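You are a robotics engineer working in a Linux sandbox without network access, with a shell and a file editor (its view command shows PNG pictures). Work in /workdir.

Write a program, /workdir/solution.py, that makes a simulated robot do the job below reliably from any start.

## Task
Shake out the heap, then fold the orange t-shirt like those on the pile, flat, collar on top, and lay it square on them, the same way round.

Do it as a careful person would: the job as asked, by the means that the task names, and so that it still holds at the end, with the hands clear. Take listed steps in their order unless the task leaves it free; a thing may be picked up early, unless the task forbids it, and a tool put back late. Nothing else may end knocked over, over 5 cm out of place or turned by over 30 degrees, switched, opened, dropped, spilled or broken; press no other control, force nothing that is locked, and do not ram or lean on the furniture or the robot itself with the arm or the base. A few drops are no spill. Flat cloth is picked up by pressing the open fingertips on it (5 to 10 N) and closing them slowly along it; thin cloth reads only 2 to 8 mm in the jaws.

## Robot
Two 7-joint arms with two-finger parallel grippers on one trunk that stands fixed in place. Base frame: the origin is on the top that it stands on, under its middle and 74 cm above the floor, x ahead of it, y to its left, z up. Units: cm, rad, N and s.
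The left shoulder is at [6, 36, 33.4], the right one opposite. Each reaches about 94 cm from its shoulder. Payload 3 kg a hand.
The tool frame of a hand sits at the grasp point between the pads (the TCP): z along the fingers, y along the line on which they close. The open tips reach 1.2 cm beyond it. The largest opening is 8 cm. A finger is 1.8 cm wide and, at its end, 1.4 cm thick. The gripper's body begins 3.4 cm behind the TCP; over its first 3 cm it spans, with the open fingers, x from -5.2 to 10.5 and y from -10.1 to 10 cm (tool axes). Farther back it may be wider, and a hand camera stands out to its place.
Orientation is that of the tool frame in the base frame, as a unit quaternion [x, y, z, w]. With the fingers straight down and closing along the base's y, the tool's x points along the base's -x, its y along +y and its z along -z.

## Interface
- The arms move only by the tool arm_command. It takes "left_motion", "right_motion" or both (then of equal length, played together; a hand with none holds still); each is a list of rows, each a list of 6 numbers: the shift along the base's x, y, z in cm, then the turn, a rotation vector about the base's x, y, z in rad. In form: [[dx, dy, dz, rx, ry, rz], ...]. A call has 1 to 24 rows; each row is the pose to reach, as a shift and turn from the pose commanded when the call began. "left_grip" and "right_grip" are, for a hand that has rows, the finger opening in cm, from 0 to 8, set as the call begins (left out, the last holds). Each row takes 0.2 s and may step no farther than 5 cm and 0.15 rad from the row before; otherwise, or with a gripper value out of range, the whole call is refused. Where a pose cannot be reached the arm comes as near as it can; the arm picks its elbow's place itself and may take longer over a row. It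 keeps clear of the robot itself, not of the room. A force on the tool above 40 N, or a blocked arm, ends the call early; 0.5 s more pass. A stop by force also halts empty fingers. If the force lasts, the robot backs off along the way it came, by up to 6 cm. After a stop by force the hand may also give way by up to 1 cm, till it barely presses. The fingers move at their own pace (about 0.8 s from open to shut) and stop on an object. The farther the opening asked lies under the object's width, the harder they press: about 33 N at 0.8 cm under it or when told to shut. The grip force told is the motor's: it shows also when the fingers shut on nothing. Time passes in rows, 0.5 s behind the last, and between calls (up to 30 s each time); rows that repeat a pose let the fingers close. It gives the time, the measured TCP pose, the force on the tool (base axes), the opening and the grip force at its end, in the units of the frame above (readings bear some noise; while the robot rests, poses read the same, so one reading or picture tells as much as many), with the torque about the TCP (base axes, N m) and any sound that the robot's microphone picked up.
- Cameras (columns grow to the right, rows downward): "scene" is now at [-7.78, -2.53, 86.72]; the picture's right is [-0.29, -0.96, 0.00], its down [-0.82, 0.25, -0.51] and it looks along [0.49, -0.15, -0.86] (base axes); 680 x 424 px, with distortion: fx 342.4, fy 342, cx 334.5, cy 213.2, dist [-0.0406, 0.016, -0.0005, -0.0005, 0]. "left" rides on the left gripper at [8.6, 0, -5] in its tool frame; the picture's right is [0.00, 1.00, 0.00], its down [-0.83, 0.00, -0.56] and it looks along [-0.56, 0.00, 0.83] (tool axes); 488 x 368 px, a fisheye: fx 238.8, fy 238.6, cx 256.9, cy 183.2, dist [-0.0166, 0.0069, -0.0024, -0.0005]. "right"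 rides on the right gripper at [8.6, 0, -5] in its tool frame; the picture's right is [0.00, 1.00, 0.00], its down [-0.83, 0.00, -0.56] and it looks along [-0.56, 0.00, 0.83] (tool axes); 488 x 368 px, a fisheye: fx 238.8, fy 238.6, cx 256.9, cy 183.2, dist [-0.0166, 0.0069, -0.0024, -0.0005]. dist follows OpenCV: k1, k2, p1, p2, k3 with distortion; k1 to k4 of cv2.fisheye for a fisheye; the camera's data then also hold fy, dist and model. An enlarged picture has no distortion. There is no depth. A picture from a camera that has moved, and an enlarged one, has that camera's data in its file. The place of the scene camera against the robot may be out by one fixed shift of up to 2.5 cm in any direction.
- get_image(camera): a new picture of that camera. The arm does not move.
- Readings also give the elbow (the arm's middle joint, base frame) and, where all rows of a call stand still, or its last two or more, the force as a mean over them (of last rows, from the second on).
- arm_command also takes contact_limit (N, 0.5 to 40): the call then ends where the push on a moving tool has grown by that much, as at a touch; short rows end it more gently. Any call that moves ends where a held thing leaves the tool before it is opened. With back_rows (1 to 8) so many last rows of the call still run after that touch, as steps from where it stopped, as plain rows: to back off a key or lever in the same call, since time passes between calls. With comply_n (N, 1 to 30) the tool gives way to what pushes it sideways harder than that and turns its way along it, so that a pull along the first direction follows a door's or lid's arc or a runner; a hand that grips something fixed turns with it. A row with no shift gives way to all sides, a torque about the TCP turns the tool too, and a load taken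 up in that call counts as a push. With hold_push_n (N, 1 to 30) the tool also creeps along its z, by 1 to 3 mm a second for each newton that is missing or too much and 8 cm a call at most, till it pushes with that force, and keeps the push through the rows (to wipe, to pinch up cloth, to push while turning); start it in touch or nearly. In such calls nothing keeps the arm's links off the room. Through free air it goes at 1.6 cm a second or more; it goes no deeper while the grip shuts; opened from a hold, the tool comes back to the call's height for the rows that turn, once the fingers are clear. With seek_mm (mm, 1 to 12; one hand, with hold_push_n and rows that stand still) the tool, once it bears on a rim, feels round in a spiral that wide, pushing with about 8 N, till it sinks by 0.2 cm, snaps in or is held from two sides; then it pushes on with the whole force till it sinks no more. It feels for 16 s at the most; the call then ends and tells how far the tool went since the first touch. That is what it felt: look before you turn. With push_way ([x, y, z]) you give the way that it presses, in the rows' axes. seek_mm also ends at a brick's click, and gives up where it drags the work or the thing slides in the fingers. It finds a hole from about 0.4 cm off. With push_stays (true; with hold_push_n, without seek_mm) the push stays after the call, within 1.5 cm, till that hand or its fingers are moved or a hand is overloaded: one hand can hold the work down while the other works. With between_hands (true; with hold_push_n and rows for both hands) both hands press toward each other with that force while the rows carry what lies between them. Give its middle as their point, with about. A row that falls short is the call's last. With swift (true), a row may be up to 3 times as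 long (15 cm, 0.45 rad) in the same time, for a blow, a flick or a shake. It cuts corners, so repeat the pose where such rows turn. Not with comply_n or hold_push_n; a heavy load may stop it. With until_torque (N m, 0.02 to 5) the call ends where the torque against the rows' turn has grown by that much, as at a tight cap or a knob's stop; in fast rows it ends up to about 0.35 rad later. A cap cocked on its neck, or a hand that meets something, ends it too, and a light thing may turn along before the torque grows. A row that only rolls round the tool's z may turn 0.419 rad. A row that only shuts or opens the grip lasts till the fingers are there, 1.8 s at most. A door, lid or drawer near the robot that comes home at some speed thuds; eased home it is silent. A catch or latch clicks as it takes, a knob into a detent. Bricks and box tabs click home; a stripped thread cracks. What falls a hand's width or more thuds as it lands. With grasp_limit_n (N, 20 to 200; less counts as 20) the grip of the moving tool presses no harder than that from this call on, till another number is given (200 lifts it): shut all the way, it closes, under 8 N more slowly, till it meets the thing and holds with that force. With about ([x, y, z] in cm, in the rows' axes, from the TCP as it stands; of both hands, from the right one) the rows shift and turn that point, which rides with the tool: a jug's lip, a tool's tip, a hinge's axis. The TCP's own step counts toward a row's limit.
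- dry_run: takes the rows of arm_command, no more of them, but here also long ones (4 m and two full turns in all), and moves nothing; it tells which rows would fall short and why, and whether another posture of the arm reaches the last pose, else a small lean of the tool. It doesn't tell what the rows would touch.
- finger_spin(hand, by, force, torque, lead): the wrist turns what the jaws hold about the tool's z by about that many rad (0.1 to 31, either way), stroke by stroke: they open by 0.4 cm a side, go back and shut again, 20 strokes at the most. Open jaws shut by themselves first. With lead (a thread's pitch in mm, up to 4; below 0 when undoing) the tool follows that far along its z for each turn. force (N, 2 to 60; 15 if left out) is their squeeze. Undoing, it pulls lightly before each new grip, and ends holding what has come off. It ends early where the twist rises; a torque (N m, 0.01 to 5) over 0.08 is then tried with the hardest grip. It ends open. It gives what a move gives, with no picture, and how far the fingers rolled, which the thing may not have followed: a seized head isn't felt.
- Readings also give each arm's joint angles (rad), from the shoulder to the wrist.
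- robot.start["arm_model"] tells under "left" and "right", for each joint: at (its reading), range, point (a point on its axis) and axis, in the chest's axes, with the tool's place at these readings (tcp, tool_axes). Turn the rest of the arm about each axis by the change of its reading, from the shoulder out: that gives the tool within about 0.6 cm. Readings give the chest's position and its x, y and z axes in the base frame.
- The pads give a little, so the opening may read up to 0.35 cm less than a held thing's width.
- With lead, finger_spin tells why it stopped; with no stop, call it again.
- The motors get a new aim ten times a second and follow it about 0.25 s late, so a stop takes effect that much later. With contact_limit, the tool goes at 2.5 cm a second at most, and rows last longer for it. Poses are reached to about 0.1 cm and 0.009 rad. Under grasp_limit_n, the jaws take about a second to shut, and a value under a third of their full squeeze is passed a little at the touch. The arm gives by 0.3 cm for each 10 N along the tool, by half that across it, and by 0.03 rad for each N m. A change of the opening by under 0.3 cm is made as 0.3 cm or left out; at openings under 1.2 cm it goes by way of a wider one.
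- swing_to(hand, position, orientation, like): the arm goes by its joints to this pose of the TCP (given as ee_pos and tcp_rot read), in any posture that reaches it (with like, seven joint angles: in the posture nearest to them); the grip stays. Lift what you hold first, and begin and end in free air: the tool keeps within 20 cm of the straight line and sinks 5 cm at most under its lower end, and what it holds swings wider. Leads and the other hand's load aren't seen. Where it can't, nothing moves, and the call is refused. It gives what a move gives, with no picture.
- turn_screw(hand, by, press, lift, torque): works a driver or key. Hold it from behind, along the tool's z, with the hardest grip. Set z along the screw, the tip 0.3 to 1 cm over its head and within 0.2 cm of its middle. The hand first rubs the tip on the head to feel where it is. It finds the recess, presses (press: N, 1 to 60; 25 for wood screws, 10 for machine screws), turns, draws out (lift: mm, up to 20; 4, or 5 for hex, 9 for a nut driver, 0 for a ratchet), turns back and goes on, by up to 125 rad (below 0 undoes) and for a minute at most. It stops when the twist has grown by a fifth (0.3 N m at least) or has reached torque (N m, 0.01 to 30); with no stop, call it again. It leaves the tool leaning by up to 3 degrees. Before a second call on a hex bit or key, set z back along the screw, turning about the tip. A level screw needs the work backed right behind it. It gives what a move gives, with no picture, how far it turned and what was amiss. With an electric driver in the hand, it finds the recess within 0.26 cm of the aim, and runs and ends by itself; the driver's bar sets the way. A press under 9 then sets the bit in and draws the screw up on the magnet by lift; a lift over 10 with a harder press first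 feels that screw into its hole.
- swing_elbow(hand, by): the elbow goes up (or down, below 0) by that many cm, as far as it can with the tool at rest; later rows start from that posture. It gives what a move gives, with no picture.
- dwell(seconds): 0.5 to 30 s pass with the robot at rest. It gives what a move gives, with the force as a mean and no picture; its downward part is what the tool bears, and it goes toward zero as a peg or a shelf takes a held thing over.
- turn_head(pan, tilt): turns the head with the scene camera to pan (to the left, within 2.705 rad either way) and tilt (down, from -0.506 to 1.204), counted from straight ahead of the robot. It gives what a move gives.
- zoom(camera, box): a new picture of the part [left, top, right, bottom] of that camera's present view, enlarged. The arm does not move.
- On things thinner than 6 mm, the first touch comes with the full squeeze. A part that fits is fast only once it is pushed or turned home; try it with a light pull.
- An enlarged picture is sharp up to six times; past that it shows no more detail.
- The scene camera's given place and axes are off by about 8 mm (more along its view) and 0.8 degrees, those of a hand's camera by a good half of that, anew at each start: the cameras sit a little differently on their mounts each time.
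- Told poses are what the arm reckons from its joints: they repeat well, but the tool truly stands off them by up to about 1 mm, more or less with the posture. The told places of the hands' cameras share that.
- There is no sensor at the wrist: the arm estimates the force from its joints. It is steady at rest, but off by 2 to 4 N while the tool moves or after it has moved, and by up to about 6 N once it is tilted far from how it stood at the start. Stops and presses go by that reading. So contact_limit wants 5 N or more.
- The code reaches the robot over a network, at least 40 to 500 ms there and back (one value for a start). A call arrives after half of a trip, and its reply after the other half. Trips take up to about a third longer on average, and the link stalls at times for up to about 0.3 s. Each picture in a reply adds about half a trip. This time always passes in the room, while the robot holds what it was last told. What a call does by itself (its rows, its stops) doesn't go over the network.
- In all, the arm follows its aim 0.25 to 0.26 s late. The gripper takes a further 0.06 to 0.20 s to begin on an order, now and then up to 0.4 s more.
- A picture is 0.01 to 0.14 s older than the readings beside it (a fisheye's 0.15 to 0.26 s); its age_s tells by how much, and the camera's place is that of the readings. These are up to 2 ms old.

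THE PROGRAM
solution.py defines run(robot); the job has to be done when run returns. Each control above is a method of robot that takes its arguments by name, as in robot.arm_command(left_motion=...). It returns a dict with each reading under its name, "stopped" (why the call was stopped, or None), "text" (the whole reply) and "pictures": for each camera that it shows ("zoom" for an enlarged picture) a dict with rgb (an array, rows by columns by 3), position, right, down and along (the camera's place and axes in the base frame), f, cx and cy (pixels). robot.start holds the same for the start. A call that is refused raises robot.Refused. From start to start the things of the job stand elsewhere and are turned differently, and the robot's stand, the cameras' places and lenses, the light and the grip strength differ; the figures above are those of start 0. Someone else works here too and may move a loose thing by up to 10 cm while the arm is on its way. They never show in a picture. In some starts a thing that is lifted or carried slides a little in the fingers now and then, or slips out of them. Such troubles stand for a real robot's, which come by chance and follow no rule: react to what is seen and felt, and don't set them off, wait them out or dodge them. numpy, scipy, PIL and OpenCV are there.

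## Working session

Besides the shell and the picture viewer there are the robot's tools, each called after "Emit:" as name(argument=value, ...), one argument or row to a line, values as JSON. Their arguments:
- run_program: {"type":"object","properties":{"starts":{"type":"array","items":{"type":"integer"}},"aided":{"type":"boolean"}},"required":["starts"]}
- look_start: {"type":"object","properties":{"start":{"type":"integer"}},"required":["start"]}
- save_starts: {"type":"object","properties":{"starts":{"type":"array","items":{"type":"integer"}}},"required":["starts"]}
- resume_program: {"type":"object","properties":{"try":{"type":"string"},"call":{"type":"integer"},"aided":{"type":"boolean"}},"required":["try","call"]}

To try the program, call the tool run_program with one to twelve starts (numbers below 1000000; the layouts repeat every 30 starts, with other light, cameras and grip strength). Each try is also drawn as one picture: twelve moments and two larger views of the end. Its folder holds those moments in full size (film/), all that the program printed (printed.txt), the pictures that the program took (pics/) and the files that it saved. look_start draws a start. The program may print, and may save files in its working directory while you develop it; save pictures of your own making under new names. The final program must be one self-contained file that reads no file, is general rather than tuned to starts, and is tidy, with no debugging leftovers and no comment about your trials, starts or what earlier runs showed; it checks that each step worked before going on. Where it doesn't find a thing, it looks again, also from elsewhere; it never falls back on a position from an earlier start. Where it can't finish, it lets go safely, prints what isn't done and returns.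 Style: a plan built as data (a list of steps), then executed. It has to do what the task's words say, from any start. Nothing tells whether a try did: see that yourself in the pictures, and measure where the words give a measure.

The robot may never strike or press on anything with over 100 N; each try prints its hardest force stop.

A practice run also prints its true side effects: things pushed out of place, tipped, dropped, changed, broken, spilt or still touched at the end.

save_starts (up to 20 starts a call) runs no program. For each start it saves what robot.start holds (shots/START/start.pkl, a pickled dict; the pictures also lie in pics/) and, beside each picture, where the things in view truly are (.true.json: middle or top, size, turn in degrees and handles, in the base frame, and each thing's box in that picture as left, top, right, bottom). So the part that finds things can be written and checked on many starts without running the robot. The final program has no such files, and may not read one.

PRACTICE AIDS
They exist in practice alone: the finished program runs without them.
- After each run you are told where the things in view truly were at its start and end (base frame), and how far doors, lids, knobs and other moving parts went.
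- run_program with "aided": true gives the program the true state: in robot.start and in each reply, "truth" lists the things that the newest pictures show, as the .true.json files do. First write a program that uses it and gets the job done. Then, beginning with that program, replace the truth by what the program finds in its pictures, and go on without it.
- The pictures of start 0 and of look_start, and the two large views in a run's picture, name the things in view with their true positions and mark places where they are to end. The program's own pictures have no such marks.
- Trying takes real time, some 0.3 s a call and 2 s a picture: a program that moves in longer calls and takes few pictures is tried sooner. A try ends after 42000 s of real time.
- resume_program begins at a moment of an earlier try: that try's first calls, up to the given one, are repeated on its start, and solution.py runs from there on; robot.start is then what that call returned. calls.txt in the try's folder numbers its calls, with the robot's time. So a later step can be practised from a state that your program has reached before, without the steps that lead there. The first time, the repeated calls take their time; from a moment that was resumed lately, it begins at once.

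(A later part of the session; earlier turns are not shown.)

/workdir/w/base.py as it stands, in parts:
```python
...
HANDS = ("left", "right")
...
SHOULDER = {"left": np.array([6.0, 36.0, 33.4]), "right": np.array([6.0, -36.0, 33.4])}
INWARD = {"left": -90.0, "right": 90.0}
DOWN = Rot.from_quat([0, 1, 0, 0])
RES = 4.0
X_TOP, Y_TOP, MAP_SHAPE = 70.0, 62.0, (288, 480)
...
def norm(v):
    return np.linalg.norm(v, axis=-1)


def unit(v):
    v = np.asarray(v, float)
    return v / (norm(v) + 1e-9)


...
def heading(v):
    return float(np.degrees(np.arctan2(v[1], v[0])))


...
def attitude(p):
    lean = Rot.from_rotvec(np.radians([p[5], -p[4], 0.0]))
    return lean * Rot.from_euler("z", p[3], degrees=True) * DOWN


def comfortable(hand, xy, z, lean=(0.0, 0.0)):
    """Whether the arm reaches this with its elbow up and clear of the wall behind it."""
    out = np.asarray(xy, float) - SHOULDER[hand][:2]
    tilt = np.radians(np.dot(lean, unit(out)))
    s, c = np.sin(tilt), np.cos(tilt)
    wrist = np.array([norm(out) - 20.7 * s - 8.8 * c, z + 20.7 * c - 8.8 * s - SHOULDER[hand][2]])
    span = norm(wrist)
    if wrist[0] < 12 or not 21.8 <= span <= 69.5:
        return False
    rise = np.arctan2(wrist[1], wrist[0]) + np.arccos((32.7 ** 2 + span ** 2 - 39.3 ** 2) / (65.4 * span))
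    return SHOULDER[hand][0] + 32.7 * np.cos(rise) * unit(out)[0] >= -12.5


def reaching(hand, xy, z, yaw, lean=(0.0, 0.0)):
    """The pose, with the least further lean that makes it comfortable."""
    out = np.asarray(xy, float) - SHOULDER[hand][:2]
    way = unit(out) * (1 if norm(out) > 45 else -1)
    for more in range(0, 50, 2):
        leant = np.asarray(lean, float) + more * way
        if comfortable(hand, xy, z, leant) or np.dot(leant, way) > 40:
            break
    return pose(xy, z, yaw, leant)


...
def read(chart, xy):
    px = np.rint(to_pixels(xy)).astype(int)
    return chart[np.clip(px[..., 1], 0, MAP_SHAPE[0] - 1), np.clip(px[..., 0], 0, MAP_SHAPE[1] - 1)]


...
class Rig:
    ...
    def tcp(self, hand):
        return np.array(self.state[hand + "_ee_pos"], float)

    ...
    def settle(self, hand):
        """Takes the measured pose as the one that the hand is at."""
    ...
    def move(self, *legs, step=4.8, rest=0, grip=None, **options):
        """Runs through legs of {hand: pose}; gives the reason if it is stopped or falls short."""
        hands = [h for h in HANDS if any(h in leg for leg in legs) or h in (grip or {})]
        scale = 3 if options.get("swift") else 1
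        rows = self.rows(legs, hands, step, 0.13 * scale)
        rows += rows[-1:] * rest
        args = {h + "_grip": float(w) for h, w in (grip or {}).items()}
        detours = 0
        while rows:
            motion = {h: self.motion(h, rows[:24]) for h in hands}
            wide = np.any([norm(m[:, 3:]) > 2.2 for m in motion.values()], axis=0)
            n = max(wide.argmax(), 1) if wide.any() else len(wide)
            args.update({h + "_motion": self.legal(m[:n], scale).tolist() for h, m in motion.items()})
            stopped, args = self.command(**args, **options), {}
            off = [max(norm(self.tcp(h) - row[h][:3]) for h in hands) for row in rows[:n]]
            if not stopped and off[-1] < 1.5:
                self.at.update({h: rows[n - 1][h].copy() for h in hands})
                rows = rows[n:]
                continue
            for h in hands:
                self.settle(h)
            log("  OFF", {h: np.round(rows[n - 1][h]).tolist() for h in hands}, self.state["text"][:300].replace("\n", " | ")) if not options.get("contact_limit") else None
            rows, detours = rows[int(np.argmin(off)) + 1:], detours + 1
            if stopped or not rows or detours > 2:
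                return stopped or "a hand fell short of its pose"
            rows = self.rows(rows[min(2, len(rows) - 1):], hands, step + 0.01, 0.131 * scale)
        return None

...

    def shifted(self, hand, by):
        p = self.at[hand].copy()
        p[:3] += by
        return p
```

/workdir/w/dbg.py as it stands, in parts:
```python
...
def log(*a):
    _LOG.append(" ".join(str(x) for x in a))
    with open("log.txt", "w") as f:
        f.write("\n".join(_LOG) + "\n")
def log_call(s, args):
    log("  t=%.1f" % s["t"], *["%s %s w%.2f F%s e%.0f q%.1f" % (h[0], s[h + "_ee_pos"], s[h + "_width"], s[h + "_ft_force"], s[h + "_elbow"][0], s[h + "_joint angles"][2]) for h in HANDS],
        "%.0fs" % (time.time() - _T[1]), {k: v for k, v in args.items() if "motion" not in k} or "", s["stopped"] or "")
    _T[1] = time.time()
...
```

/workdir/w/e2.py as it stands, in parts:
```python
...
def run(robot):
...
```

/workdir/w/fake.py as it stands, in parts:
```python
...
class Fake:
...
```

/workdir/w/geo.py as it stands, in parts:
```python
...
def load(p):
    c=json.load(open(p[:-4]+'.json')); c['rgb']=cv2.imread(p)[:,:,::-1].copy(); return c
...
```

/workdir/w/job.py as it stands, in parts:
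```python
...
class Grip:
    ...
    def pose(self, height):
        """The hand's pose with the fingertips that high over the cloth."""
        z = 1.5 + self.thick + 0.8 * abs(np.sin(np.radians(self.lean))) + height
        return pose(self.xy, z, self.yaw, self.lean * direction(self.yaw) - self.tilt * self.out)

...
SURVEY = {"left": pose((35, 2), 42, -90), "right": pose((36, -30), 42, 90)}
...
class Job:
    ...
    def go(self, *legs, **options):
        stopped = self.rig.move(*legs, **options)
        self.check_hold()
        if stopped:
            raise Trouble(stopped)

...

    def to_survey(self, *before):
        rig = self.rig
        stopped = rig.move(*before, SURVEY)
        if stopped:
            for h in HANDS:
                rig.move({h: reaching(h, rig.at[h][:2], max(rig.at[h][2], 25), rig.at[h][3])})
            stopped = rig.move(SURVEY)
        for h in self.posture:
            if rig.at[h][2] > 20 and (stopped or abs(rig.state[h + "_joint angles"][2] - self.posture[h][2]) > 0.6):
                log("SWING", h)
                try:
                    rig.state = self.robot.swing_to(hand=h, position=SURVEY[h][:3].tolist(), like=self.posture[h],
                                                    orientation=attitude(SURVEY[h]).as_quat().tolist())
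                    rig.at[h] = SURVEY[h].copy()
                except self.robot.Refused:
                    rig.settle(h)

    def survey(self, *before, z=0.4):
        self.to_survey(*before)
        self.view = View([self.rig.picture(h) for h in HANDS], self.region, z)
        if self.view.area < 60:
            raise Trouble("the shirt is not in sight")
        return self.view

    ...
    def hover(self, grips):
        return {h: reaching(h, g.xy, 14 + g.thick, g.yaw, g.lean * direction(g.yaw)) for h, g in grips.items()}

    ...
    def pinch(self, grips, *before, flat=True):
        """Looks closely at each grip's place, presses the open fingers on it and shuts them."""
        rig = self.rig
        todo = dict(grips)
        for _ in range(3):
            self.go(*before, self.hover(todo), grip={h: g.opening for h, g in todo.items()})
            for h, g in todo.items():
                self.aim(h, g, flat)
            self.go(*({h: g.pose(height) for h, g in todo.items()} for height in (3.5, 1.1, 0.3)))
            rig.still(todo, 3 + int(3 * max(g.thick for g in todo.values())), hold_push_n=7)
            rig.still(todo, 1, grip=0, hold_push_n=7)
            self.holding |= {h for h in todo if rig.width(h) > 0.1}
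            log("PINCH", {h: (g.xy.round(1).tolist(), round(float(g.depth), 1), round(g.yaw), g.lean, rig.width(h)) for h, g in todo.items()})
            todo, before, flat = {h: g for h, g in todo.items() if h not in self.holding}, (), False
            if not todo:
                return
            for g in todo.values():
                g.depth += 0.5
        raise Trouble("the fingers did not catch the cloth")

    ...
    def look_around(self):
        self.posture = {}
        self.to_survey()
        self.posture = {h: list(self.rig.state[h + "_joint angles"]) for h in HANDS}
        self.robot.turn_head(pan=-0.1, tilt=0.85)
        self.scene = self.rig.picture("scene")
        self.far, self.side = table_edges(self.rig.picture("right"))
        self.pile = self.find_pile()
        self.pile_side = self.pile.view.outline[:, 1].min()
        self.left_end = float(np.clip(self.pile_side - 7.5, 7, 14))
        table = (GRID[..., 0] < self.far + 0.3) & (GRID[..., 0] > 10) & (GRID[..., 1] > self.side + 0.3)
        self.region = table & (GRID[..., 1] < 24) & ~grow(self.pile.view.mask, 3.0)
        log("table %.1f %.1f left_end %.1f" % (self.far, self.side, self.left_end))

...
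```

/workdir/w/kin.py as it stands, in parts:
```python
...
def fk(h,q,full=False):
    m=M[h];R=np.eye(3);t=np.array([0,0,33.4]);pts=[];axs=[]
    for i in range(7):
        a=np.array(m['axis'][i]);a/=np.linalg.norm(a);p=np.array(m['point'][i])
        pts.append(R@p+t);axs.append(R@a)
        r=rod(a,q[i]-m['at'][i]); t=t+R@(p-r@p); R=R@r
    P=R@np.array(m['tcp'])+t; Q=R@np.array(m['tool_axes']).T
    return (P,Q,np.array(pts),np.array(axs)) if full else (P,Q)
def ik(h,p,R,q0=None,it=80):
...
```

```bash
cd /workdir/runs; grep -h ELBOW 013_start15/log.txt 013_start21/log.txt 013_start9/log.txt| cut -c1-170; grep -h ELBOW 013_start15/log.txt | head -2 | cut -c170-; grep -hv "ELBOW\|^  t=" 013_*/log.txt | cut -c1-420 | head; cd ../w; cat > k3.py <<'E'
import numpy as np,pickle,kin,sys
from scipy.spatial.transform import Rotation as Rot
exec(open('/workdir/w/base.py').read())
np.set_printoptions(precision=2,suppress=True,linewidth=190)
D=pickle.load(open(f'/workdir/runs/013_start{sys.argv[1]}/data.pkl','rb'));h=sys.argv[2]
for d in D[:int(sys.argv[3])]:
    if d[0]!='rows': print('elbow',d[2]); continue
    q=np.array(d[1][h])
    for r in d[2]: q,e=kin.ik(h,r[h][:3],attitude(r[h]),q)
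    print(r[h][:4].round(0),np.array(d[3][h]),'| diff to minnorm',np.array(d[3][h])-q)
E
python3 k3.py 15 right 24
```

```text
ELBOW left 20 [0.674, -0.361, 0.164, 2.217, 0.059, 1.281, -0.757] -> [0.674, -0.36, 0.164, 2.217, 0.059, 1.281, -0.759] dt 1.0 [ 0.   -0.01 -0.04] None t: 18.2|left_ee_po
ELBOW right 20 [0.714, -0.89, -0.372, 2.545, -0.286, 1.456, -1.066] -> [0.429, -0.833, -0.171, 2.555, -0.127, 1.412, -1.239] dt 1.3 [ 0.    0.   -0.01] None t: 19.5|left_
ELBOW left 20 [0.628, -0.195, 0.127, 2.414, 0.035, 0.923, -1.419] -> [0.628, -0.194, 0.127, 2.414, 0.035, 0.923, -1.419] dt 0.9 [ 0.04  0.   -0.03] None t: 27.2|left_ee_p
ELBOW right 20 [0.452, 0.021, -0.382, 2.592, 0.016, 0.527, -1.847] -> [0.452, 0.021, -0.382, 2.592, 0.016, 0.527, -1.847] dt 1.0 [0. 0. 0.] None t: 28.2|left_ee_pos: [39.
ELBOW left 20 [0.429, 0.286, 0.136, 2.264, -0.058, 0.595, -0.26] -> [0.429, 0.286, 0.136, 2.265, -0.059, 0.593, -0.258] dt 0.9 [-0.01 -0.02  0.02] None t: 40.2|left_ee_po
ELBOW right 20 [0.223, -0.031, -0.293, 2.74, -0.016, 0.433, -0.494] -> [0.223, -0.031, -0.293, 2.738, -0.016, 0.433, -0.494] dt 0.9 [0. 0. 0.] None t: 41.1|left_ee_pos: [
ELBOW left 20 [0.019, -0.489, 0.709, 2.204, 0.319, 1.333, -0.979] -> [0.559, -0.368, 0.265, 2.215, 0.099, 1.286, -0.789] dt 1.6 [ 0.   -0.03 -0.01] None t: 15.6|left_ee_p
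ELBOW right 20 [0.131, -0.822, 0.045, 2.559, 0.04, 1.401, -1.414] -> [0.131, -0.82, 0.045, 2.559, 0.04, 1.401, -1.414] dt 0.9 [ 0.    0.   -0.01] None t: 16.5|left_ee_pos
ELBOW left 20 [0.393, 0.072, 0.279, 2.175, -0.026, 0.899, 0.293] -> [0.393, 0.072, 0.279, 2.176, -0.026, 0.899, 0.293] dt 0.9 [-0.03  0.   -0.04] None t: 24.0|left_ee_pos
ELBOW right 20 [-0.347, -0.04, 0.36, 2.665, 0.026, 0.511, -0.059] -> [-0.347, -0.038, 0.36, 2.665, 0.028, 0.511, -0.059] dt 0.9 [0. 0. 0.] None t: 24.9|left_ee_pos: [48.6
ELBOW left 20 [0.398, -0.093, 0.396, 2.367, 0.054, 0.862, 0.286] -> [0.398, -0.091, 0.396, 2.367, 0.054, 0.862, 0.283] dt 0.9 [ 0.    0.   -0.03] None t: 36.8|left_ee_pos
ELBOW right 20 [0.014, -0.169, 0.075, 2.923, 0.03, 0.393, -2.412] -> [0.014, -0.169, 0.075, 2.923, 0.03, 0.393, -2.412] dt 0.9 [0. 0. 0.] None t: 37.7|left_ee_pos: [40.01
ELBOW left 20 [0.539, -0.368, 0.283, 2.217, 0.106, 1.285, -0.791] -> [0.539, -0.368, 0.283, 2.215, 0.106, 1.285, -0.792] dt 1.1 [0.04 0.05 0.02] None t: 19.6|left_ee_pos:
ELBOW right 20 [0.7, -0.892, -0.363, 2.552, -0.283, 1.447, -1.08] -> [0.354, -0.827, -0.117, 2.56, -0.086, 1.401, -1.29] dt 1.4 [ 0.01  0.02 -0.02] None t: 21.0|left_ee_p
ELBOW left 20 [0.6, -0.068, 0.258, 2.59, 0.037, 0.618, -1.309] -> [0.6, -0.066, 0.258, 2.59, 0.037, 0.618, -1.311] dt 1.1 [ 0.02  0.   -0.01] None t: 28.7|left_ee_pos: [3
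ELBOW right 20 [0.162, -0.342, -0.374, 2.868, -0.216, 0.6, -1.297] -> [0.162, -0.342, -0.374, 2.868, -0.216, 0.6, -1.297] dt 1.1 [0. 0. 0.] None t: 29.8|left_ee_pos: [34.
ELBOW left 20 [0.627, 0.084, -0.024, 2.19, 0.005, 0.871, 0.529] -> [0.627, 0.084, -0.024, 2.19, 0.007, 0.871, 0.527] dt 1.1 [-0.01 -0.02 -0.03] None t: 43.0|left_ee_pos: 
ELBOW right 20 [0.134, -0.417, -0.26, 2.758, -0.15, 0.792, -0.361] -> [0.134, -0.417, -0.26, 2.758, -0.15, 0.792, -0.361] dt 1.1 [0. 0. 0.] None t: 44.1|left_ee_pos: [50.
os: [35.07, 2.03, 42.03]|left_tcp_rot: [0.7 ... 6.89, -51.19, 59.3]|chest position: [0.01, 0.0, 33.41]|chest axes: [[1.0, 0.0, 0.0], [0.0, 1.0, 0.0], [0.0, 0.0, 1.0]]|head pan, tilt: [-0.372, 1.023]
_ee_pos: [35.07, 2.03, 42.02]|left_tcp_rot: [0.7 ...  the arm can: row 1|chest position: [0.01, 0.0, 33.41]|chest axes: [[1.0, 0.0, 0.0], [0.0, 1.0, 0.0], [0.0, 0.0, 1.0]]|head pan, tilt: [-0.372, 1.023]
[ 35. -44.  29.  14.] [ 0.12 -0.81 -0.4   2.86 -0.33  1.08 -0.24] | diff to minnorm [-0.  0.  0.  0.  0.  0. -0.]
[ 36. -43.  27.  28.] [ 0.18 -0.78 -0.45  2.88 -0.37  1.02 -0.44] | diff to minnorm [-0.   -0.    0.    0.   -0.   -0.01 -0.  ]
[ 36. -43.  25.  42.] [ 0.25 -0.74 -0.5   2.88 -0.4   0.98 -0.62] | diff to minnorm [-0.    0.    0.   -0.01  0.01  0.    0.  ]
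[ 37. -42.  24.  55.] [ 0.3  -0.71 -0.56  2.9  -0.45  0.92 -0.82] | diff to minnorm [-0.01 -0.    0.    0.   -0.   -0.   -0.  ]
[ 37. -41.  22.  69.] [ 0.39 -0.66 -0.63  2.9  -0.5   0.87 -1.  ] | diff to minnorm [ 0.02  0.   -0.02 -0.01 -0.01  0.01  0.01]
[ 38. -40.  21.  83.] [ 0.45 -0.62 -0.7   2.91 -0.54  0.81 -1.21] | diff to minnorm [-0.01 -0.    0.    0.    0.   -0.01 -0.01]
[ 38. -40.  16.  90.] [ 0.52 -0.43 -0.79  2.94 -0.56  0.59 -1.3 ] | diff to minnorm [-0.01  0.01  0.01  0.    0.01 -0.01  0.  ]
[ 38. -40.   8.  90.] [ 0.89  0.01 -1.    2.95  0.06  0.19 -1.73] | diff to minnorm [ 0.03  0.   -0.02 -0.    0.03  0.   -0.02]
[ 38. -40.   8.  90.] [ 1.05 -0.02 -1.2   2.96 -0.09  0.19 -1.64] | diff to minnorm [ 0.36 -0.01 -0.37  0.   -0.06 -0.    0.04]
[ 38. -40.  17.  90.] [ 0.6  -0.51 -0.89  2.93 -0.66  0.66 -1.24] | diff to minnorm [-0.03  0.01  0.03  0.01  0.02 -0.01 -0.02]
[ 38. -40.  25.  90.] [ 0.56 -0.78 -0.74  2.85 -0.59  1.01 -1.25] | diff to minnorm [ 0.01 -0.01 -0.01 -0.   -0.01  0.    0.  ]
[ 37. -36.  32.  90.] [ 0.61 -0.88 -0.56  2.76 -0.45  1.22 -1.17] | diff to minnorm [-0.01  0.01  0.01 -0.    0.01 -0.    0.  ]
[ 36. -32.  39.  90.] [ 0.69 -0.91 -0.43  2.63 -0.34  1.39 -1.1 ] | diff to minnorm [ 0.01 -0.   -0.01 -0.   -0.    0.01  0.  ]
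[ 36. -30.  42.  90.] [ 0.71 -0.89 -0.37  2.54 -0.29  1.46 -1.07] | diff to minnorm [-0.  0.  0. -0.  0.  0. -0.]
elbow ('left', 20)
elbow ('right', 20)
[ 38. -33.  35.  75.] [ 0.33 -0.75 -0.21  2.68 -0.15  1.2  -1.08] | diff to minnorm [-0. -0. -0.  0. -0. -0.  0.]
[ 41. -36.  29.  61.] [ 0.24 -0.59 -0.24  2.74 -0.16  0.98 -0.93] | diff to minnorm [-0.  0.  0. -0.  0.  0. -0.]
[ 42. -37.  26.  56.] [ 0.22 -0.52 -0.26  2.75 -0.16  0.9  -0.88] | diff to minnorm [ 0.    0.   -0.   -0.01  0.    0.   -0.  ]
[ 45. -36.  22.  76.] [ 0.33 -0.32 -0.33  2.71 -0.15  0.74 -1.2 ] | diff to minnorm [-0.    0.    0.   -0.    0.   -0.   -0.01]
[ 48. -34.  18.  96.] [ 0.42 -0.11 -0.38  2.64 -0.07  0.61 -1.57] | diff to minnorm [-0.01  0.    0.   -0.    0.01  0.01 -0.  ]
[ 50. -33.  15. 109.] [ 0.45  0.02 -0.38  2.59  0.02  0.53 -1.85] | diff to minnorm [-0.01 -0.    0.01  0.   -0.   -0.01 -0.  ]
elbow ('left', 20)
elbow ('right', 20)
```

```bash
cd /workdir/runs; for s in 0 9; do echo == $s; awk '/STEP fold_in_half/{f=1} f' 012_start$s/log.txt | sed -e 's/F\[[^]]*\]//g' -e 's/\(\.[0-9]\)[0-9]*/\1/g' -e 's/} t: .*/}/' | cut -c1-170 | grep -v "show\|aim" | head -12; done; echo == 3;  awk '/STEP fold_in_half/{f=1} f' 012_start3/log.txt | sed -e 's/F\[[^]]*\]//g' -e 's/\(\.[0-9]\)[0-9]*/\1/g' -e 's/} t: .*/}/' | cut -c1-170 | grep -v "show\|aim" | head -12; python3 - <<'E'
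import pickle
D=pickle.load(open('/workdir/runs/013_start15/data.pkl','rb'))
print(D[0][5])
E
```

```text
== 0
STEP fold_in_half
  t=68.1 l [46.1, 12.9, 14.2] w4.0  e19 q-1.5 r [32.7, 12.9, 14.2] w4.0  e17 q1.1 18s {'right_grip': 4.0, 'left_grip': 4.0} 
  t=69.9 l [46.2, 12.7, 2.2] w4.0  e26 q-2.0 r [32.8, 12.6, 2.1] w4.0  e24 q0.8 8s  
  t=71.0 l [46.2, 12.7, 2.2] w4.0  e26 q-2.0 r [32.8, 12.6, 2.2] w4.0  e24 q0.8 3s {'hold_push_n': 7} 
  t=72.2 l [46.2, 12.7, 2.2] w0.4  e26 q-2.0 r [32.8, 12.6, 2.2] w0.4  e24 q0.8 3s {'right_grip': 0.0, 'left_grip': 0.0, 'hold_push_n': 7} 
PINCH {'right': ([32.8, 12.7], 1.3, 0, 12, 0.4), 'left': ([46.2, 12.7], 1.3, -180, 12, 0.4)}
  t=75.8 l [46.5, -5.8, 15.7] w0.4  e36 q-1.6 r [32.5, -6.8, 15.5] w0.4  e-5 q0.7 12s  
  OFF {'left': [47.0, -23.0, 5.0, -180.0, -26.0, 12.0], 'right': [33.0, -23.0, 5.0, 0.0, -6.0, 12.0]}
  t=76.6 l [46.5, -5.8, 15.7] w0.4  e36 q-1.6 r [32.5, -9.2, 15.0] w0.4  e-6 q0.6 3s  
  OFF {'left': [47.0, -23.0, 5.0, -180.0, -26.0, 12.0], 'right': [33.0, -23.0, 5.0, 0.0, -6.0, 12.0]}
  t=77.3 l [46.5, -5.8, 15.7] w0.4  e36 q-1.6 r [32.5, -10.8, 14.3] w0.4  e-6 q0.6 2s  
  OFF {'left': [47.0, -23.0, 5.0, -180.0, -26.0, 12.0], 'right': [33.0, -23.0, 5.0, 0.0, -6.0, 12.0]}
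== 9
STEP fold_in_half
  t=91.6 l [61.2, -21.0, 26.7] w4.0  e30 q0.8 r [34.8, -28.3, 26.5] w4.0  e-17 q0.1 39s {'right_grip': 4.0, 'left_grip': 4.0} stopped in row 12 (right hand): the arm was 
  OFF {'left': [48.0, -24.0, 14.0, -167.0, -12.0, -3.0], 'right': [35.0, -27.0, 14.0, 13.0, -2.0, -2.0]}
END stopped in row 12 (right hand): the arm was blocked; the commanded pose is now the measured one
== 3
STEP fold_in_half
  t=76.0 l [46.2, 3.4, 14.2] w4.0  e19 q1.0 r [32.8, 3.4, 14.2] w4.0  e-2 q1.3 23s {'right_grip': 4.0, 'left_grip': 4.0} 
  t=78.6 l [46.1, 3.1, 2.1] w4.0  e27 q0.8 r [32.7, 3.1, 2.1] w4.0  e2 q2.1 9s  
  t=80.0 l [46.2, 3.1, 2.1] w4.0  e27 q0.8 r [32.7, 3.1, 2.1] w4.0  e2 q2.1 3s {'hold_push_n': 7} 
  t=81.5 l [46.2, 3.1, 2.1] w0.4  e27 q0.8 r [32.7, 3.1, 2.1] w0.4  e2 q2.1 3s {'right_grip': 0.0, 'left_grip': 0.0, 'hold_push_n': 7} 
PINCH {'right': ([32.8, 3.2], 1.3, 0, 12, 0.4), 'left': ([46.2, 3.2], 1.3, -180, 12, 0.4)}
  t=85.6 l [46.4, -23.8, 14.1] w0.4  e27 q0.7 r [32.4, -25.8, 12.4] w0.4  e-6 q0.4 11s  
  OFF {'left': [46.0, -33.0, 5.0, -180.0, 4.0, -4.0], 'right': [32.0, -33.0, 5.0, 0.0, 24.0, -4.0]}
  t=86.8 l [46.3, -23.8, 13.9] w0.4  e27 q0.7 r [32.5, -27.3, 10.9] w0.4  e-5 q0.3 3s  
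  OFF {'left': [46.0, -33.0, 5.0, -180.0, 4.0, -4.0], 'right': [32.0, -33.0, 5.0, 0.0, 24.0, -4.0]}
  t=87.9 l [46.3, -23.9, 13.7] w0.4  e27 q0.7 r [32.5, -28.5, 9.8] w0.4  e-5 q0.3 3s  
  OFF {'left': [46.0, -33.0, 5.0, -180.0, 4.0, -4.0], 'right': [32.0, -33.0, 5.0, 0.0, 24.0, -4.0]}
243]
right_elbow: [-11.12, -41.3, 60.71]
left joints allow a turn about the tool's z of: [4.014, -1.571]
right joints allow a turn about the tool's z of: [3.491, -4.014]
chest position: [0.01, 0.0, 33.41]
chest axes: [[1.0, 0.0, 0.0], [0.0, 1.0, 0.0], [0.0, 0.0, 1.0]]
head pan, tilt: [-0.372, 1.023]
```

```bash
cd /workdir/w; cat > mock2.py <<'E'
import sys,pickle,numpy as np,os
from scipy.spatial.transform import Rotation as Rot
sys.path.insert(0,'/workdir/w')
import kin
np.set_printoptions(precision=1,suppress=True,linewidth=190)
UP=float(os.environ.get('UP',0)); VERB=int(os.environ.get('V',0))
def segd(a,b,c,d):
    t=np.linspace(0,1,12)[:,None]; return np.linalg.norm((a+(b-a)*t)[:,None]-(c+(d-c)*t),axis=-1).min()
def parts(h,q):
    P,Q,pts,axs=kin.fk(h,q,True)
    return dict(upper=(pts[1],pts[2]),fore=(pts[3],pts[4]),wrist=(pts[4],P-20.7*Q[:,2]),hand=(P-27*Q[:,2],P-8*Q[:,2]))
def clear(q):
    L,R=parts('left',q['left']),parts('right',q['right'])
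    return min((segd(*a,*b),k+'-'+l) for k,a in L.items() for l,b in R.items() if (k,l)!=('hand','hand'))
class R:
    class Refused(Exception):pass
    def __init__(s,i):
        s.start=pickle.load(open(f'/workdir/shots/{i}/start.pkl','rb')); s.s=dict(s.start); s.q={h:np.array(s.s[h+'_joint angles']) for h in('left','right')}
    def get_image(s,camera):
        c=dict(s.start['pictures'][camera])
        if camera!='scene':
            Q=Rot.from_quat(s.s[camera+'_tcp_rot'])
            c['position']=np.array(s.s[camera+'_ee_pos'])+Q.apply([8.6,0,-5]); c['right']=Q.apply([0,1,0]); c['down']=Q.apply([-.83,0,-.5578]); c['along']=Q.apply([-.5578,0,.83])
        return {'pictures':{camera:c}}
    def zoom(s,**k): return {'pictures':{'zoom':s.start['pictures']['scene']}}
    def dry_run(s,**k):
        q=dict(s.q); bad=False
        for h in q:
            for row in k.get(h+'_motion',[]):
                q[h],e=kin.ik(h,np.array(s.s[h+'_ee_pos'])+row[:3],Rot.from_rotvec(row[3:])*Rot.from_quat(s.s[h+'_tcp_rot']),q[h]); bad|=e>.5
        return {'text':'would fall short' if bad else 'ok'}
    def turn_head(s,**k): return s.s
    def note(s,h):
        P,Q,pts,_=kin.fk(h,s.q[h],True)
        s.s[h+'_ee_pos']=P.round(2).tolist(); s.s[h+'_tcp_rot']=Rot.from_matrix(Q).as_quat().tolist(); s.s[h+'_elbow']=pts[3]; s.s[h+'_joint angles']=s.q[h]
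    def swing_to(s,hand,position,orientation,like):
        s.s=dict(s.s); old=s.q[hand]; s.q[hand],e=kin.ik(hand,np.array(position),Rot.from_quat(orientation),like); s.note(hand)
        if VERB: print('    swing',hand,old,'->',s.q[hand],round(e,1))
        s.s['t']+=1.5
        return s.s
    def arm_command(s,**k):
        s.s=dict(s.s); hs=[h for h in('left','right') if h+'_motion' in k]; n=len(k[hs[0]+'_motion'])
        W={h:dict(e=0,el=99,q3=0,q5=0) for h in hs}; C=(99,'')
        for i in range(n):
            for h in hs:
                row=np.array(k[h+'_motion'][i]); last=np.array(k[h+'_motion'][i-1]) if i else np.zeros(6)
                for t in(.5,1):
                    r=last+(row-last)*t
                    s.q[h],e=kin.ik(h,np.array(s.s[h+'_ee_pos'])+r[:3],Rot.from_rotvec(r[3:])*Rot.from_quat(s.s[h+'_tcp_rot']),s.q[h])
                w=W[h]; w['e']=max(w['e'],e); w['el']=min(w['el'],kin.fk(h,s.q[h],True)[2][3][0]); w['q3']=max(w['q3'],abs(s.q[h][2])); w['q5']=max(w['q5'],abs(s.q[h][4]))
            C=min(C,clear(s.q))
        for h in hs: s.note(h)
        s.s['t']+=n*.2+.8; s.s['stopped']=None; s.s['text']=''
        bad=any(w['e']>.3 or w['el']<-13.5 or w['q3']>1 for w in W.values()) or C[0]<13
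        if (bad or VERB) and n>3:
            import inspect
            print('  %s t=%.0f'%('BAD' if bad else 'ok ',s.s['t']),[f.function for f in inspect.stack() if f.function not in('arm_command','command','move','go','run','<module>','spread')][::-1],*['%s%s q3 %.1f(%.1f) q5 %.1f e %.1f el %.0f |'%(h[0],np.round(s.s[h+'_ee_pos']),s.q[h][2],w['q3'],w['q5'],w['e'],w['el']) for h,w in W.items()],'%.0f %s'%C)
        return s.s
d='/tmp/mk%s'%sys.argv[1]; os.makedirs(d,exist_ok=True); os.chdir(d); os.system('rm -f *.png')
exec(''.join(open('/workdir/w/'+f+'.py').read() for f in('dbg','base','job','fake')))
SHORT=not os.environ.get('LONG')
_run0=run
rb=R(int(sys.argv[2]) if len(sys.argv)>2 else 0)
f=Fake(rb,UP,int(sys.argv[1]))
_Fake=Fake; Fake=lambda *a:f
run(rb,0,int(sys.argv[1]))
print('\n'.join(l[:170] for l in _LOG if l.split()[0] in('END','TROUBLE','PLACE','Traceback','DONE')))
E
nproc; UP=9 V=1 python3 mock2.py 5 0 2>&1 | cut -c1-220
```

```text
2
  ok  t=3 ['look_around', 'to_survey'] l[35.  2. 51.] q3 0.1(0.2) q5 0.0 e 0.0 el 3 | r[ 36. -30.  51.] q3 -0.1(0.1) q5 0.1 e 0.0 el -11 | 32 wrist-wrist
  ok  t=5 ['look_around', 'find_pile'] l[36. 25. 49.] q3 -0.0(0.1) q5 0.3 e 0.0 el -4 | 35 hand-wrist
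  ok  t=9 ['survey', 'to_survey'] l[35.  2. 51.] q3 0.1(0.1) q5 0.3 e 0.0 el 3 | r[ 36. -30.  51.] q3 -0.1(0.1) q5 0.1 e 0.0 el -9 | 32 wrist-wrist
  ok  t=11 ['attempt', 'pinch'] l[46. 11. 23.] q3 -0.1(0.1) q5 0.0 e 0.0 el 3 | r[ 51. -21.  23.] q3 0.1(0.1) q5 0.0 e 0.0 el -8 | 32 wrist-wrist
  ok  t=12 ['attempt', 'pinch'] l[46. 11. 11.] q3 -0.1(0.1) q5 0.0 e 0.0 el 14 | r[ 51. -21.  11.] q3 0.1(0.1) q5 0.1 e 0.0 el 15 | 33 wrist-wrist
  ok  t=19 ['lift'] l[44.  3. 55.] q3 0.0(0.1) q5 0.0 e 0.0 el 7 | r[ 44. -29.  55.] q3 0.1(0.2) q5 0.1 e 0.0 el -2 | 33 wrist-wrist
  BAD t=27 ['lay', 'lay_by_side'] l[21. 13. 14.] q3 1.0(1.0) q5 0.8 e 0.0 el -8 | r[ 20. -23.  22.] q3 0.8(0.8) q5 0.6 e 0.0 el -14 | 27 hand-wrist
  ok  t=29 ['lay', 'lay_by_side'] l[30. 13. 12.] q3 0.9(0.9) q5 0.8 e 0.0 el -5 | r[ 33. -23.  12.] q3 0.9(0.9) q5 0.6 e 0.0 el -12 | 30 hand-wrist
  ok  t=33 ['lay', 'lay_by_side', 'survey', 'to_survey'] l[35.  2. 51.] q3 0.8(0.9) q5 0.5 e 0.0 el -5 | r[ 36. -30.  51.] q3 0.4(0.9) q5 0.4 e 0.0 el -10 | 32 wrist-wrist
    swing left [-0.2 -0.6  0.8  2.   0.4  1.6 -1. ] -> [ 0.7 -0.4  0.1  2.   0.   1.5 -0.7] 0.0
  BAD t=37 ['fold_far_side', 'pinch'] l[46. 12. 23.] q3 -0.0(0.1) q5 0.0 e 0.0 el 3 | r[ 51. -21.  23.] q3 1.3(1.3) q5 0.5 e 0.0 el -9 | 32 wrist-wrist
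  BAD t=38 ['fold_far_side', 'pinch'] l[46. 12. 11.] q3 -0.0(0.0) q5 0.0 e 0.0 el 13 | r[ 51. -21.  11.] q3 0.9(1.3) q5 0.6 e 0.0 el 16 | 33 wrist-wrist
  BAD t=44 ['fold_far_side'] l[42. 13. 12.] q3 -0.3(0.3) q5 1.2 e 0.0 el 14 | r[ 39. -20.  13.] q3 1.2(1.4) q5 0.6 e 0.0 el 6 | 33 wrist-hand
  BAD t=48 ['fold_far_side', 'survey', 'to_survey'] l[35.  2. 51.] q3 -0.3(0.3) q5 1.2 e 0.0 el 4 | r[ 36. -30.  51.] q3 0.3(1.1) q5 0.7 e 0.0 el -12 | 32 wrist-wrist
  BAD t=52 ['fold_in_half', 'take_end', 'pinch'] l[46. 13. 23.] q3 -0.7(0.8) q5 0.2 e 0.0 el 7 | r[33. 13. 23.] q3 1.5(1.5) q5 1.1 e 0.0 el -13 | 9 fore-hand
  BAD t=54 ['fold_in_half', 'take_end', 'pinch'] l[46. 13. 11.] q3 -0.6(0.7) q5 0.5 e 0.0 el 14 | r[33. 13. 11.] q3 1.8(1.8) q5 1.3 e 0.0 el -12 | 9 fore-hand
  BAD t=61 ['fold_in_half'] l[ 46. -23.  14.] q3 -0.2(0.7) q5 0.5 e 0.2 el 14 | r[ 32. -23.  14.] q3 1.2(1.7) q5 1.3 e 0.0 el -17 | 9 fore-hand
  BAD t=67 ['fold_in_half', 'survey', 'to_survey'] l[40. -4. 58.] q3 -1.8(1.8) q5 1.6 e 13.5 el 26 | r[ 36. -30.  51.] q3 0.3(1.2) q5 1.2 e 0.0 el -21 | 15 wrist-hand
  BAD t=69 ['fold_in_half', 'survey', 'to_survey'] l[40. -4. 58.] q3 -1.8(1.8) q5 1.6 e 13.5 el 25 | r[ 36. -30.  51.] q3 0.3(0.3) q5 0.2 e 0.0 el -10 | 22 wrist-hand
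  BAD t=70 ['fold_in_half', 'survey', 'to_survey'] l[40. -4. 58.] q3 -1.8(1.8) q5 1.6 e 13.5 el 25 | r[ 36. -30.  51.] q3 0.3(0.3) q5 0.2 e 0.0 el -10 | 22 wrist-hand
  BAD t=72 ['fold_in_half', 'survey', 'to_survey'] l[42. -6. 61.] q3 -1.7(1.7) q5 1.6 e 5.7 el 25 | 22 wrist-hand
  BAD t=77 ['fold_in_half', 'survey', 'to_survey'] l[40. -4. 58.] q3 -1.8(1.8) q5 1.6 e 13.5 el 25 | r[ 36. -30.  51.] q3 0.3(0.3) q5 0.2 e 0.0 el -10 | 22 wrist-hand
  BAD t=79 ['fold_in_half', 'survey', 'to_survey'] l[40. -4. 58.] q3 -1.8(1.8) q5 1.6 e 13.5 el 25 | r[ 36. -30.  51.] q3 0.3(0.3) q5 0.2 e 0.0 el -10 | 22 wrist-hand
  BAD t=80 ['fold_in_half', 'survey', 'to_survey'] l[40. -4. 58.] q3 -1.8(1.8) q5 1.6 e 13.5 el 25 | r[ 36. -30.  51.] q3 0.3(0.3) q5 0.2 e 0.0 el -10 | 22 wrist-hand
    swing left [ 1.   0.9 -1.8  0.1  1.6  2.7 -0.8] -> [ 0.7 -0.4  0.1  2.   0.   1.5 -0.7] 0.0
    swing right [-0.3 -0.8  0.3  2.3  0.2  1.6 -1.6] -> [ 0.3 -0.8 -0.1  2.3 -0.1  1.6 -1.3] 0.0
  ok  t=85 ['lay_on_pile', 'find_pile'] l[36. 25. 49.] q3 -0.0(0.1) q5 0.3 e 0.0 el -4 | 35 hand-wrist
  ok  t=88 ['lay_on_pile'] l[35.  2. 51.] q3 0.1(0.1) q5 0.3 e 0.0 el 3 | r[ 36. -30.  51.] q3 -0.1(0.1) q5 0.1 e 0.0 el -9 | 32 wrist-wrist
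  ok  t=93 ['lay_on_pile', 'take_end', 'pinch'] l[46. -7. 24.] q3 0.1(0.1) q5 0.1 e 0.0 el 5 | r[33. -7. 24.] q3 1.0(1.0) q5 0.5 e 0.0 el -12 | 16 fore-hand
  BAD t=94 ['lay_on_pile', 'take_end', 'pinch'] l[46. -7. 12.] q3 0.1(0.1) q5 0.2 e 0.0 el 20 | r[33. -7. 12.] q3 1.7(1.7) q5 0.5 e 0.0 el -5 | 15 fore-hand
  BAD t=96 ['lay_on_pile', 'take_end', 'pinch', 'still'] l[46. -7. 12.] q3 0.1(0.1) q5 0.2 e 0.0 el 22 | r[33. -7. 12.] q3 1.7(1.7) q5 0.3 e 0.0 el 3 | 15 fore-hand
  BAD t=100 ['lay_on_pile'] l[ 47. -15.  43.] q3 0.1(0.1) q5 0.2 e 0.0 el 19 | r[ 33. -15.  43.] q3 0.5(1.3) q5 0.6 e 0.0 el -15 | 15 fore-hand
  BAD t=103 ['lay_on_pile'] l[45. 10. 43.] q3 -0.1(0.1) q5 0.2 e 0.0 el 5 | r[39. -2. 43.] q3 0.4(0.5) q5 0.3 e 0.0 el -14 | 16 fore-hand
  ok  t=106 ['lay_on_pile'] l[34. 42. 42.] q3 -0.4(0.4) q5 0.2 e 0.0 el 0 | r[29. 29. 42.] q3 0.7(0.7) q5 0.4 e 0.0 el 1 | 20 wrist-hand
  ok  t=108 ['lay_on_pile'] l[22. 48. 41.] q3 -0.4(0.4) q5 0.4 e 0.0 el -9 | r[16. 35. 41.] q3 0.8(0.8) q5 0.5 e 0.0 el 18 | 19 fore-hand
  ok  t=113 ['lay_on_pile'] l[42. 39. 17.] q3 -0.5(0.5) q5 0.4 e 0.0 el -9 | r[36. 26. 17.] q3 0.6(0.8) q5 0.5 e 0.0 el 18 | 18 upper-hand
  ok  t=119 ['lay_on_pile'] l[46. 40. 39.] q3 -0.4(0.5) q5 0.4 e 0.0 el -1 | r[ 42. -55.  39.] q3 -0.3(0.6) q5 0.4 e 0.0 el -5 | 19 wrist-hand
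  ok  t=121 ['lay_on_pile', 'find_pile'] l[36. 25. 49.] q3 0.0(0.3) q5 0.4 e 0.0 el -5 | 65 hand-fore
  ok  t=124 ['lay_on_pile'] l[45.  2. 49.] q3 0.1(0.1) q5 0.3 e 0.0 el 6 | 54 hand-fore
wall 7
PLACE 0.5 45
DONE offset [ 0. -0.] turn 0
```

```bash
cd /workdir/w; python3 - <<'E'
s=open('base.py').read()
old=s[s.index('def comfortable('):s.index('def reaching(')]
new='''def posture(hand, p):
    """The joint angles that reach a pose with the elbow straight up, or None, and the elbow's x."""
    out = p[:2] - SHOULDER[hand][:2]
    tilt = np.radians(np.dot(p[4:], unit(out)))
    s, c = np.sin(tilt), np.cos(tilt)
    wrist = np.array([norm(out) - 20.7 * s - 8.8 * c, p[2] + 20.7 * c - 8.8 * s - SHOULDER[hand][2]])
    span = norm(wrist)
    if wrist[0] < 12 or not 21.8 <= span <= 69.5:
        return None, 0.0
    rise = np.arctan2(wrist[1], wrist[0]) + np.arccos((UPPER ** 2 + span ** 2 - FORE ** 2) / (2 * UPPER * span))
    shoulder = 1.316 - rise
    elbow = 3.608 - np.arccos((UPPER ** 2 + FORE ** 2 - span ** 2) / (2 * UPPER * FORE))
    base, roll = np.radians([heading(out), heading(out) - p[3]]) * np.sign(INWARD[hand])
    joints = [base, shoulder, 0.0, elbow, 0.0, np.pi + tilt - shoulder - elbow, roll]
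    return [float(q) for q in joints], SHOULDER[hand][0] + UPPER * np.cos(rise) * unit(out)[0]


def comfortable(hand, xy, z, lean=(0.0, 0.0)):
    """Whether the arm reaches this with its elbow up and clear of the wall behind it."""
    joints, elbow_x = posture(hand, pose(xy, z, 0.0, lean))
    return joints is not None and elbow_x >= -12.5


'''
s=s.replace(old,new).replace('DOWN = Rot.from_quat([0, 1, 0, 0])\n','UPPER, FORE = 32.7, 39.3\nDOWN = Rot.from_quat([0, 1, 0, 0])\n')
s=s.replace('''    def shifted(self, hand, by):''','''    def straighten(self, hand, goal=None):
        """Swings an arm whose elbow has wandered sideways back into its plain posture."""
        if goal is None and abs(self.state[hand + "_joint angles"][2]) < 0.25:
            return
        goal = self.at[hand] if goal is None else goal
        try:
            self.state = self.robot.swing_to(hand=hand, position=goal[:3].tolist(), like=posture(hand, goal)[0],
                                             orientation=attitude(goal).as_quat().tolist())
            self.at[hand] = goal.copy()
            log_call(self.state, {"SWING": hand})
        except self.robot.Refused as e:
            log("  SWING refused", hand, e)
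        if norm(self.tcp(hand) - self.at[hand][:3]) > 1:
            self.settle(hand)

    def shifted(self, hand, by):''')
s=s.replace('''self.state["text"][:300].replace("\\n", " | "))''','''[l for l in self.state["text"].split("\\n") if "short" in l or "near as" in l])''')
open('base.py','w').write(s)
s=open('job.py').read()
old=s[s.index('    def to_survey('):s.index('    def survey(')]
new='''    def to_survey(self, *before):
        rig = self.rig
        if rig.move(*before, SURVEY):
            for h in HANDS:
                rig.move({h: reaching(h, rig.at[h][:2], max(rig.at[h][2], 20), rig.at[h][3])})
            for h in HANDS:
                rig.straighten(h, SURVEY[h])
        for h in HANDS:
            rig.straighten(h)

'''
s=s.replace(old,new)
s=s.replace('''        self.posture = {}
        self.to_survey()
        self.posture = {h: list(self.rig.state[h + "_joint angles"]) for h in HANDS}
''','''        self.to_survey()
''')
s=s.replace('''            self.go(*before, self.hover(todo), grip={h: g.opening for h, g in todo.items()})
            for h, g in todo.items():
''','''            self.go(*before, self.hover(todo), grip={h: g.opening for h, g in todo.items()})
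            for h, g in todo.items():
                rig.straighten(h)
''')
open('job.py','w').write(s)
s=open('dbg.py').read()
s=s.replace('''"%s %s w%.2f F%s e%.0f q%.1f" % (h[0], s[h + "_ee_pos"], s[h + "_width"], s[h + "_ft_force"], s[h + "_elbow"][0], s[h + "_joint angles"][2])''','''"%s (%.1f %.1f %.1f) w%.2f F(%.0f %.0f %.0f) e%.0f q(%.1f %.1f %.1f %.1f %.1f %.1f %.1f)" % (h[0], *s[h + "_ee_pos"], s[h + "_width"], *s[h + "_ft_force"], s[h + "_elbow"][0], *s[h + "_joint angles"])''')
open('dbg.py','w').write(s)
E
python3 - <<'E'
import sys; sys.path.insert(0,'/workdir/w')
import kin
exec(open('/workdir/w/base.py').read())
for h,p in(('left',pose((40,5),14,-150,(5,3))),('right',pose((30,-20),5,30,(-15,-10)))):
    q,e=posture(h,p); P,Q,pts,_=kin.fk(h,q,True); print(np.round(q,2),P.round(1),e,pts[3], (Rot.from_matrix(Q)*attitude(p).inv()).magnitude())
E
(V=1 python3 mock2.py 5 0 > /tmp/o5 2>&1 & V=1 python3 mock2.py 4 0 > /tmp/o4 2>&1; wait); cut -c1-200 /tmp/o5 | grep -v "^    swing" | sed -e "s/'//g"
```

```text
[ 0.74  0.09  0.    2.56  0.    0.53 -1.88] [39.1  5.8 13.5] 14.09847094121245 [14.10041667 28.6133948  64.16839082] 0.1135438417690317
[ 0.59  0.12  0.    2.84  0.   -0.14  0.06] [ 40.7 -12.9  10.4] 16.02432487394099 [ 16.02878066 -29.31131773  63.76191061] 0.6293370203771242
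  ok  t=3 [look_around, to_survey] l[35.  2. 42.] q3 0.1(0.2) q5 0.1 e 0.0 el 3 | r[ 36. -30.  42.] q3 -0.1(0.1) q5 0.1 e 0.0 el -11 | 32 wrist-wrist
  ok  t=5 [look_around, find_pile] l[36. 25. 40.] q3 -0.0(0.1) q5 0.3 e 0.0 el -5 | 35 hand-wrist
  ok  t=9 [survey, to_survey] l[35.  2. 42.] q3 0.1(0.1) q5 0.3 e 0.0 el 3 | r[ 36. -30.  42.] q3 -0.1(0.1) q5 0.1 e 0.0 el -10 | 32 wrist-wrist
  ok  t=11 [attempt, pinch] l[46. 11. 14.] q3 -0.0(0.1) q5 0.0 e 0.0 el 3 | r[ 51. -21.  14.] q3 0.1(0.1) q5 0.0 e 0.0 el -8 | 32 wrist-wrist
  ok  t=12 [attempt, pinch] l[46. 11.  2.] q3 -0.0(0.0) q5 0.0 e 0.0 el 19 | r[ 51. -21.   2.] q3 0.0(0.1) q5 0.1 e 0.0 el 21 | 33 wrist-wrist
  ok  t=19 [lift] l[44.  3. 46.] q3 0.0(0.1) q5 0.0 e 0.0 el 7 | r[ 44. -29.  46.] q3 0.2(0.3) q5 0.2 e 0.0 el -4 | 33 wrist-wrist
  BAD t=27 [lay, lay_by_side] l[21. 13.  4.] q3 -0.2(0.2) q5 0.3 e 0.0 el 9 | r[ 20. -23.  13.] q3 1.1(1.2) q5 0.6 e 0.4 el -7 | 27 hand-wrist
  BAD t=29 [lay, lay_by_side] l[30. 13.  3.] q3 -0.1(0.1) q5 0.6 e 0.0 el 12 | r[ 33. -23.   3.] q3 0.8(1.2) q5 0.6 e 0.0 el -2 | 30 hand-wrist
  BAD t=33 [lay, lay_by_side, survey, to_survey] l[35.  2. 42.] q3 -0.1(0.3) q5 0.5 e 0.0 el 4 | r[ 36. -30.  42.] q3 0.5(1.1) q5 0.5 e 0.0 el -11 | 31 wrist-wrist
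  ok  t=37 [fold_far_side, pinch] l[46. 12. 14.] q3 -0.3(0.3) q5 0.1 e 0.0 el 5 | r[ 51. -21.  14.] q3 0.2(0.3) q5 0.1 e 0.0 el -9 | 32 wrist-wrist
  ok  t=40 [fold_far_side, pinch] l[46. 12.  2.] q3 0.0(0.0) q5 0.0 e 0.0 el 19 | r[ 51. -21.   2.] q3 0.1(0.2) q5 0.2 e 0.0 el 22 | 33 wrist-wrist
  ok  t=46 [fold_far_side] l[42. 13.  3.] q3 -0.6(0.6) q5 0.2 e 0.0 el 17 | r[ 39. -20.   4.] q3 -0.2(0.2) q5 0.6 e 0.0 el 19 | 33 wrist-hand
  BAD t=50 [fold_far_side, survey, to_survey] l[35.  2. 42.] q3 -2.2(2.2) q5 0.7 e 0.0 el -10 | r[ 36. -30.  42.] q3 -0.2(0.3) q5 0.6 e 0.0 el -9 | 32 wrist-wrist
  BAD t=55 [fold_in_half, take_end, pinch] l[46. 13. 14.] q3 -0.3(0.3) q5 0.2 e 0.0 el 5 | r[33. 13. 14.] q3 0.6(0.7) q5 0.7 e 0.0 el -9 | 11 fore-hand
  BAD t=60 [fold_in_half, take_end, pinch] l[46. 13.  2.] q3 0.1(0.1) q5 0.2 e 0.0 el 20 | r[33. 13.  2.] q3 -0.2(0.2) q5 0.4 e 0.0 el 14 | 12 fore-hand
  BAD t=67 [fold_in_half] l[ 46. -23.   5.] q3 0.2(0.2) q5 0.2 e 0.3 el 19 | r[ 32. -23.   5.] q3 -0.5(0.5) q5 1.2 e 0.0 el 9 | 12 fore-hand
  BAD t=73 [fold_in_half, survey, to_survey] l[42. -7. 49.] q3 -1.7(1.7) q5 1.6 e 17.7 el 24 | r[ 36. -30.  42.] q3 -0.7(1.0) q5 1.2 e 0.0 el 2 | 15 wrist-hand
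  BAD t=75 [fold_in_half, survey, to_survey] l[42. -7. 49.] q3 -1.7(1.7) q5 1.6 e 17.7 el 28 | r[ 36. -30.  42.] q3 -0.7(0.7) q5 0.9 e 0.0 el 17 | 20 wrist-hand
  BAD t=77 [fold_in_half, survey, to_survey] l[42. -7. 49.] q3 -1.7(1.7) q5 1.6 e 17.7 el 28 | r[ 36. -30.  42.] q3 -0.7(0.7) q5 0.9 e 0.0 el 17 | 20 wrist-hand
  BAD t=79 [fold_in_half, survey, to_survey] l[ 45. -10.  52.] q3 -1.7(1.7) q5 1.6 e 7.7 el 27 | 20 wrist-hand
  ok  t=87 [lay_on_pile, find_pile] l[36. 25. 40.] q3 -0.1(0.1) q5 0.4 e 0.0 el -3 | 35 hand-wrist
  ok  t=91 [lay_on_pile] l[35.  2. 42.] q3 -0.0(0.2) q5 0.3 e 0.0 el 4 | r[ 36. -30.  42.] q3 0.0(0.0) q5 0.0 e 0.0 el -11 | 32 wrist-wrist
  BAD t=95 [lay_on_pile, take_end, pinch] l[46. -7. 15.] q3 -0.0(0.2) q5 0.2 e 0.0 el 6 | r[33. -7. 15.] q3 1.4(1.4) q5 0.6 e 0.0 el -12 | 15 fore-hand
  ok  t=98 [lay_on_pile, take_end, pinch] l[46. -7.  3.] q3 0.0(0.0) q5 0.3 e 0.0 el 22 | r[33. -7.  3.] q3 -0.0(0.1) q5 1.2 e 0.0 el 13 | 14 fore-hand
  ok  t=100 [lay_on_pile, take_end, pinch, still] l[46. -7.  3.] q3 0.0(0.0) q5 0.3 e 0.0 el 25 | r[33. -7.  3.] q3 -0.0(0.0) q5 1.2 e 0.0 el 20 | 14 fore-hand
  ok  t=104 [lay_on_pile] l[ 47. -15.  34.] q3 -0.1(0.1) q5 0.3 e 0.0 el 19 | r[ 33. -15.  34.] q3 -0.1(0.1) q5 1.1 e 0.0 el -5 | 14 fore-hand
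  ok  t=107 [lay_on_pile] l[45. 10. 34.] q3 -0.2(0.2) q5 0.2 e 0.0 el 7 | r[39. -2. 34.] q3 -0.3(0.3) q5 0.2 e 0.0 el -4 | 16 fore-hand
  ok  t=110 [lay_on_pile] l[34. 42. 33.] q3 -0.5(0.5) q5 0.3 e 0.0 el 1 | r[29. 29. 33.] q3 -0.2(0.4) q5 0.8 e 0.0 el 8 | 20 wrist-hand
  ok  t=112 [lay_on_pile] l[22. 48. 32.] q3 -0.5(0.5) q5 0.5 e 0.0 el -8 | r[16. 35. 32.] q3 -0.1(0.2) q5 1.0 e 0.0 el 11 | 16 upper-hand
  ok  t=116 [lay_on_pile] l[42. 39.  8.] q3 -0.5(0.7) q5 0.5 e 0.0 el -7 | r[36. 26.  8.] q3 -0.2(0.2) q5 1.1 e 0.0 el 11 | 15 upper-hand
  BAD t=123 [lay_on_pile] l[46. 40. 30.] q3 -0.5(0.6) q5 0.5 e 0.0 el 1 | r[ 42. -55.  30.] q3 -1.0(1.0) q5 1.1 e 0.0 el -5 | 19 fore-hand
  ok  t=125 [lay_on_pile, find_pile] l[36. 25. 40.] q3 -0.1(0.4) q5 0.5 e 0.0 el -4 | 67 hand-upper
  ok  t=128 [lay_on_pile] l[45.  2. 40.] q3 -0.0(0.2) q5 0.3 e 0.0 el 7 | 56 hand-upper
wall 7
PLACE 0.5 45
DONE offset [ 0. -0.] turn 0
```

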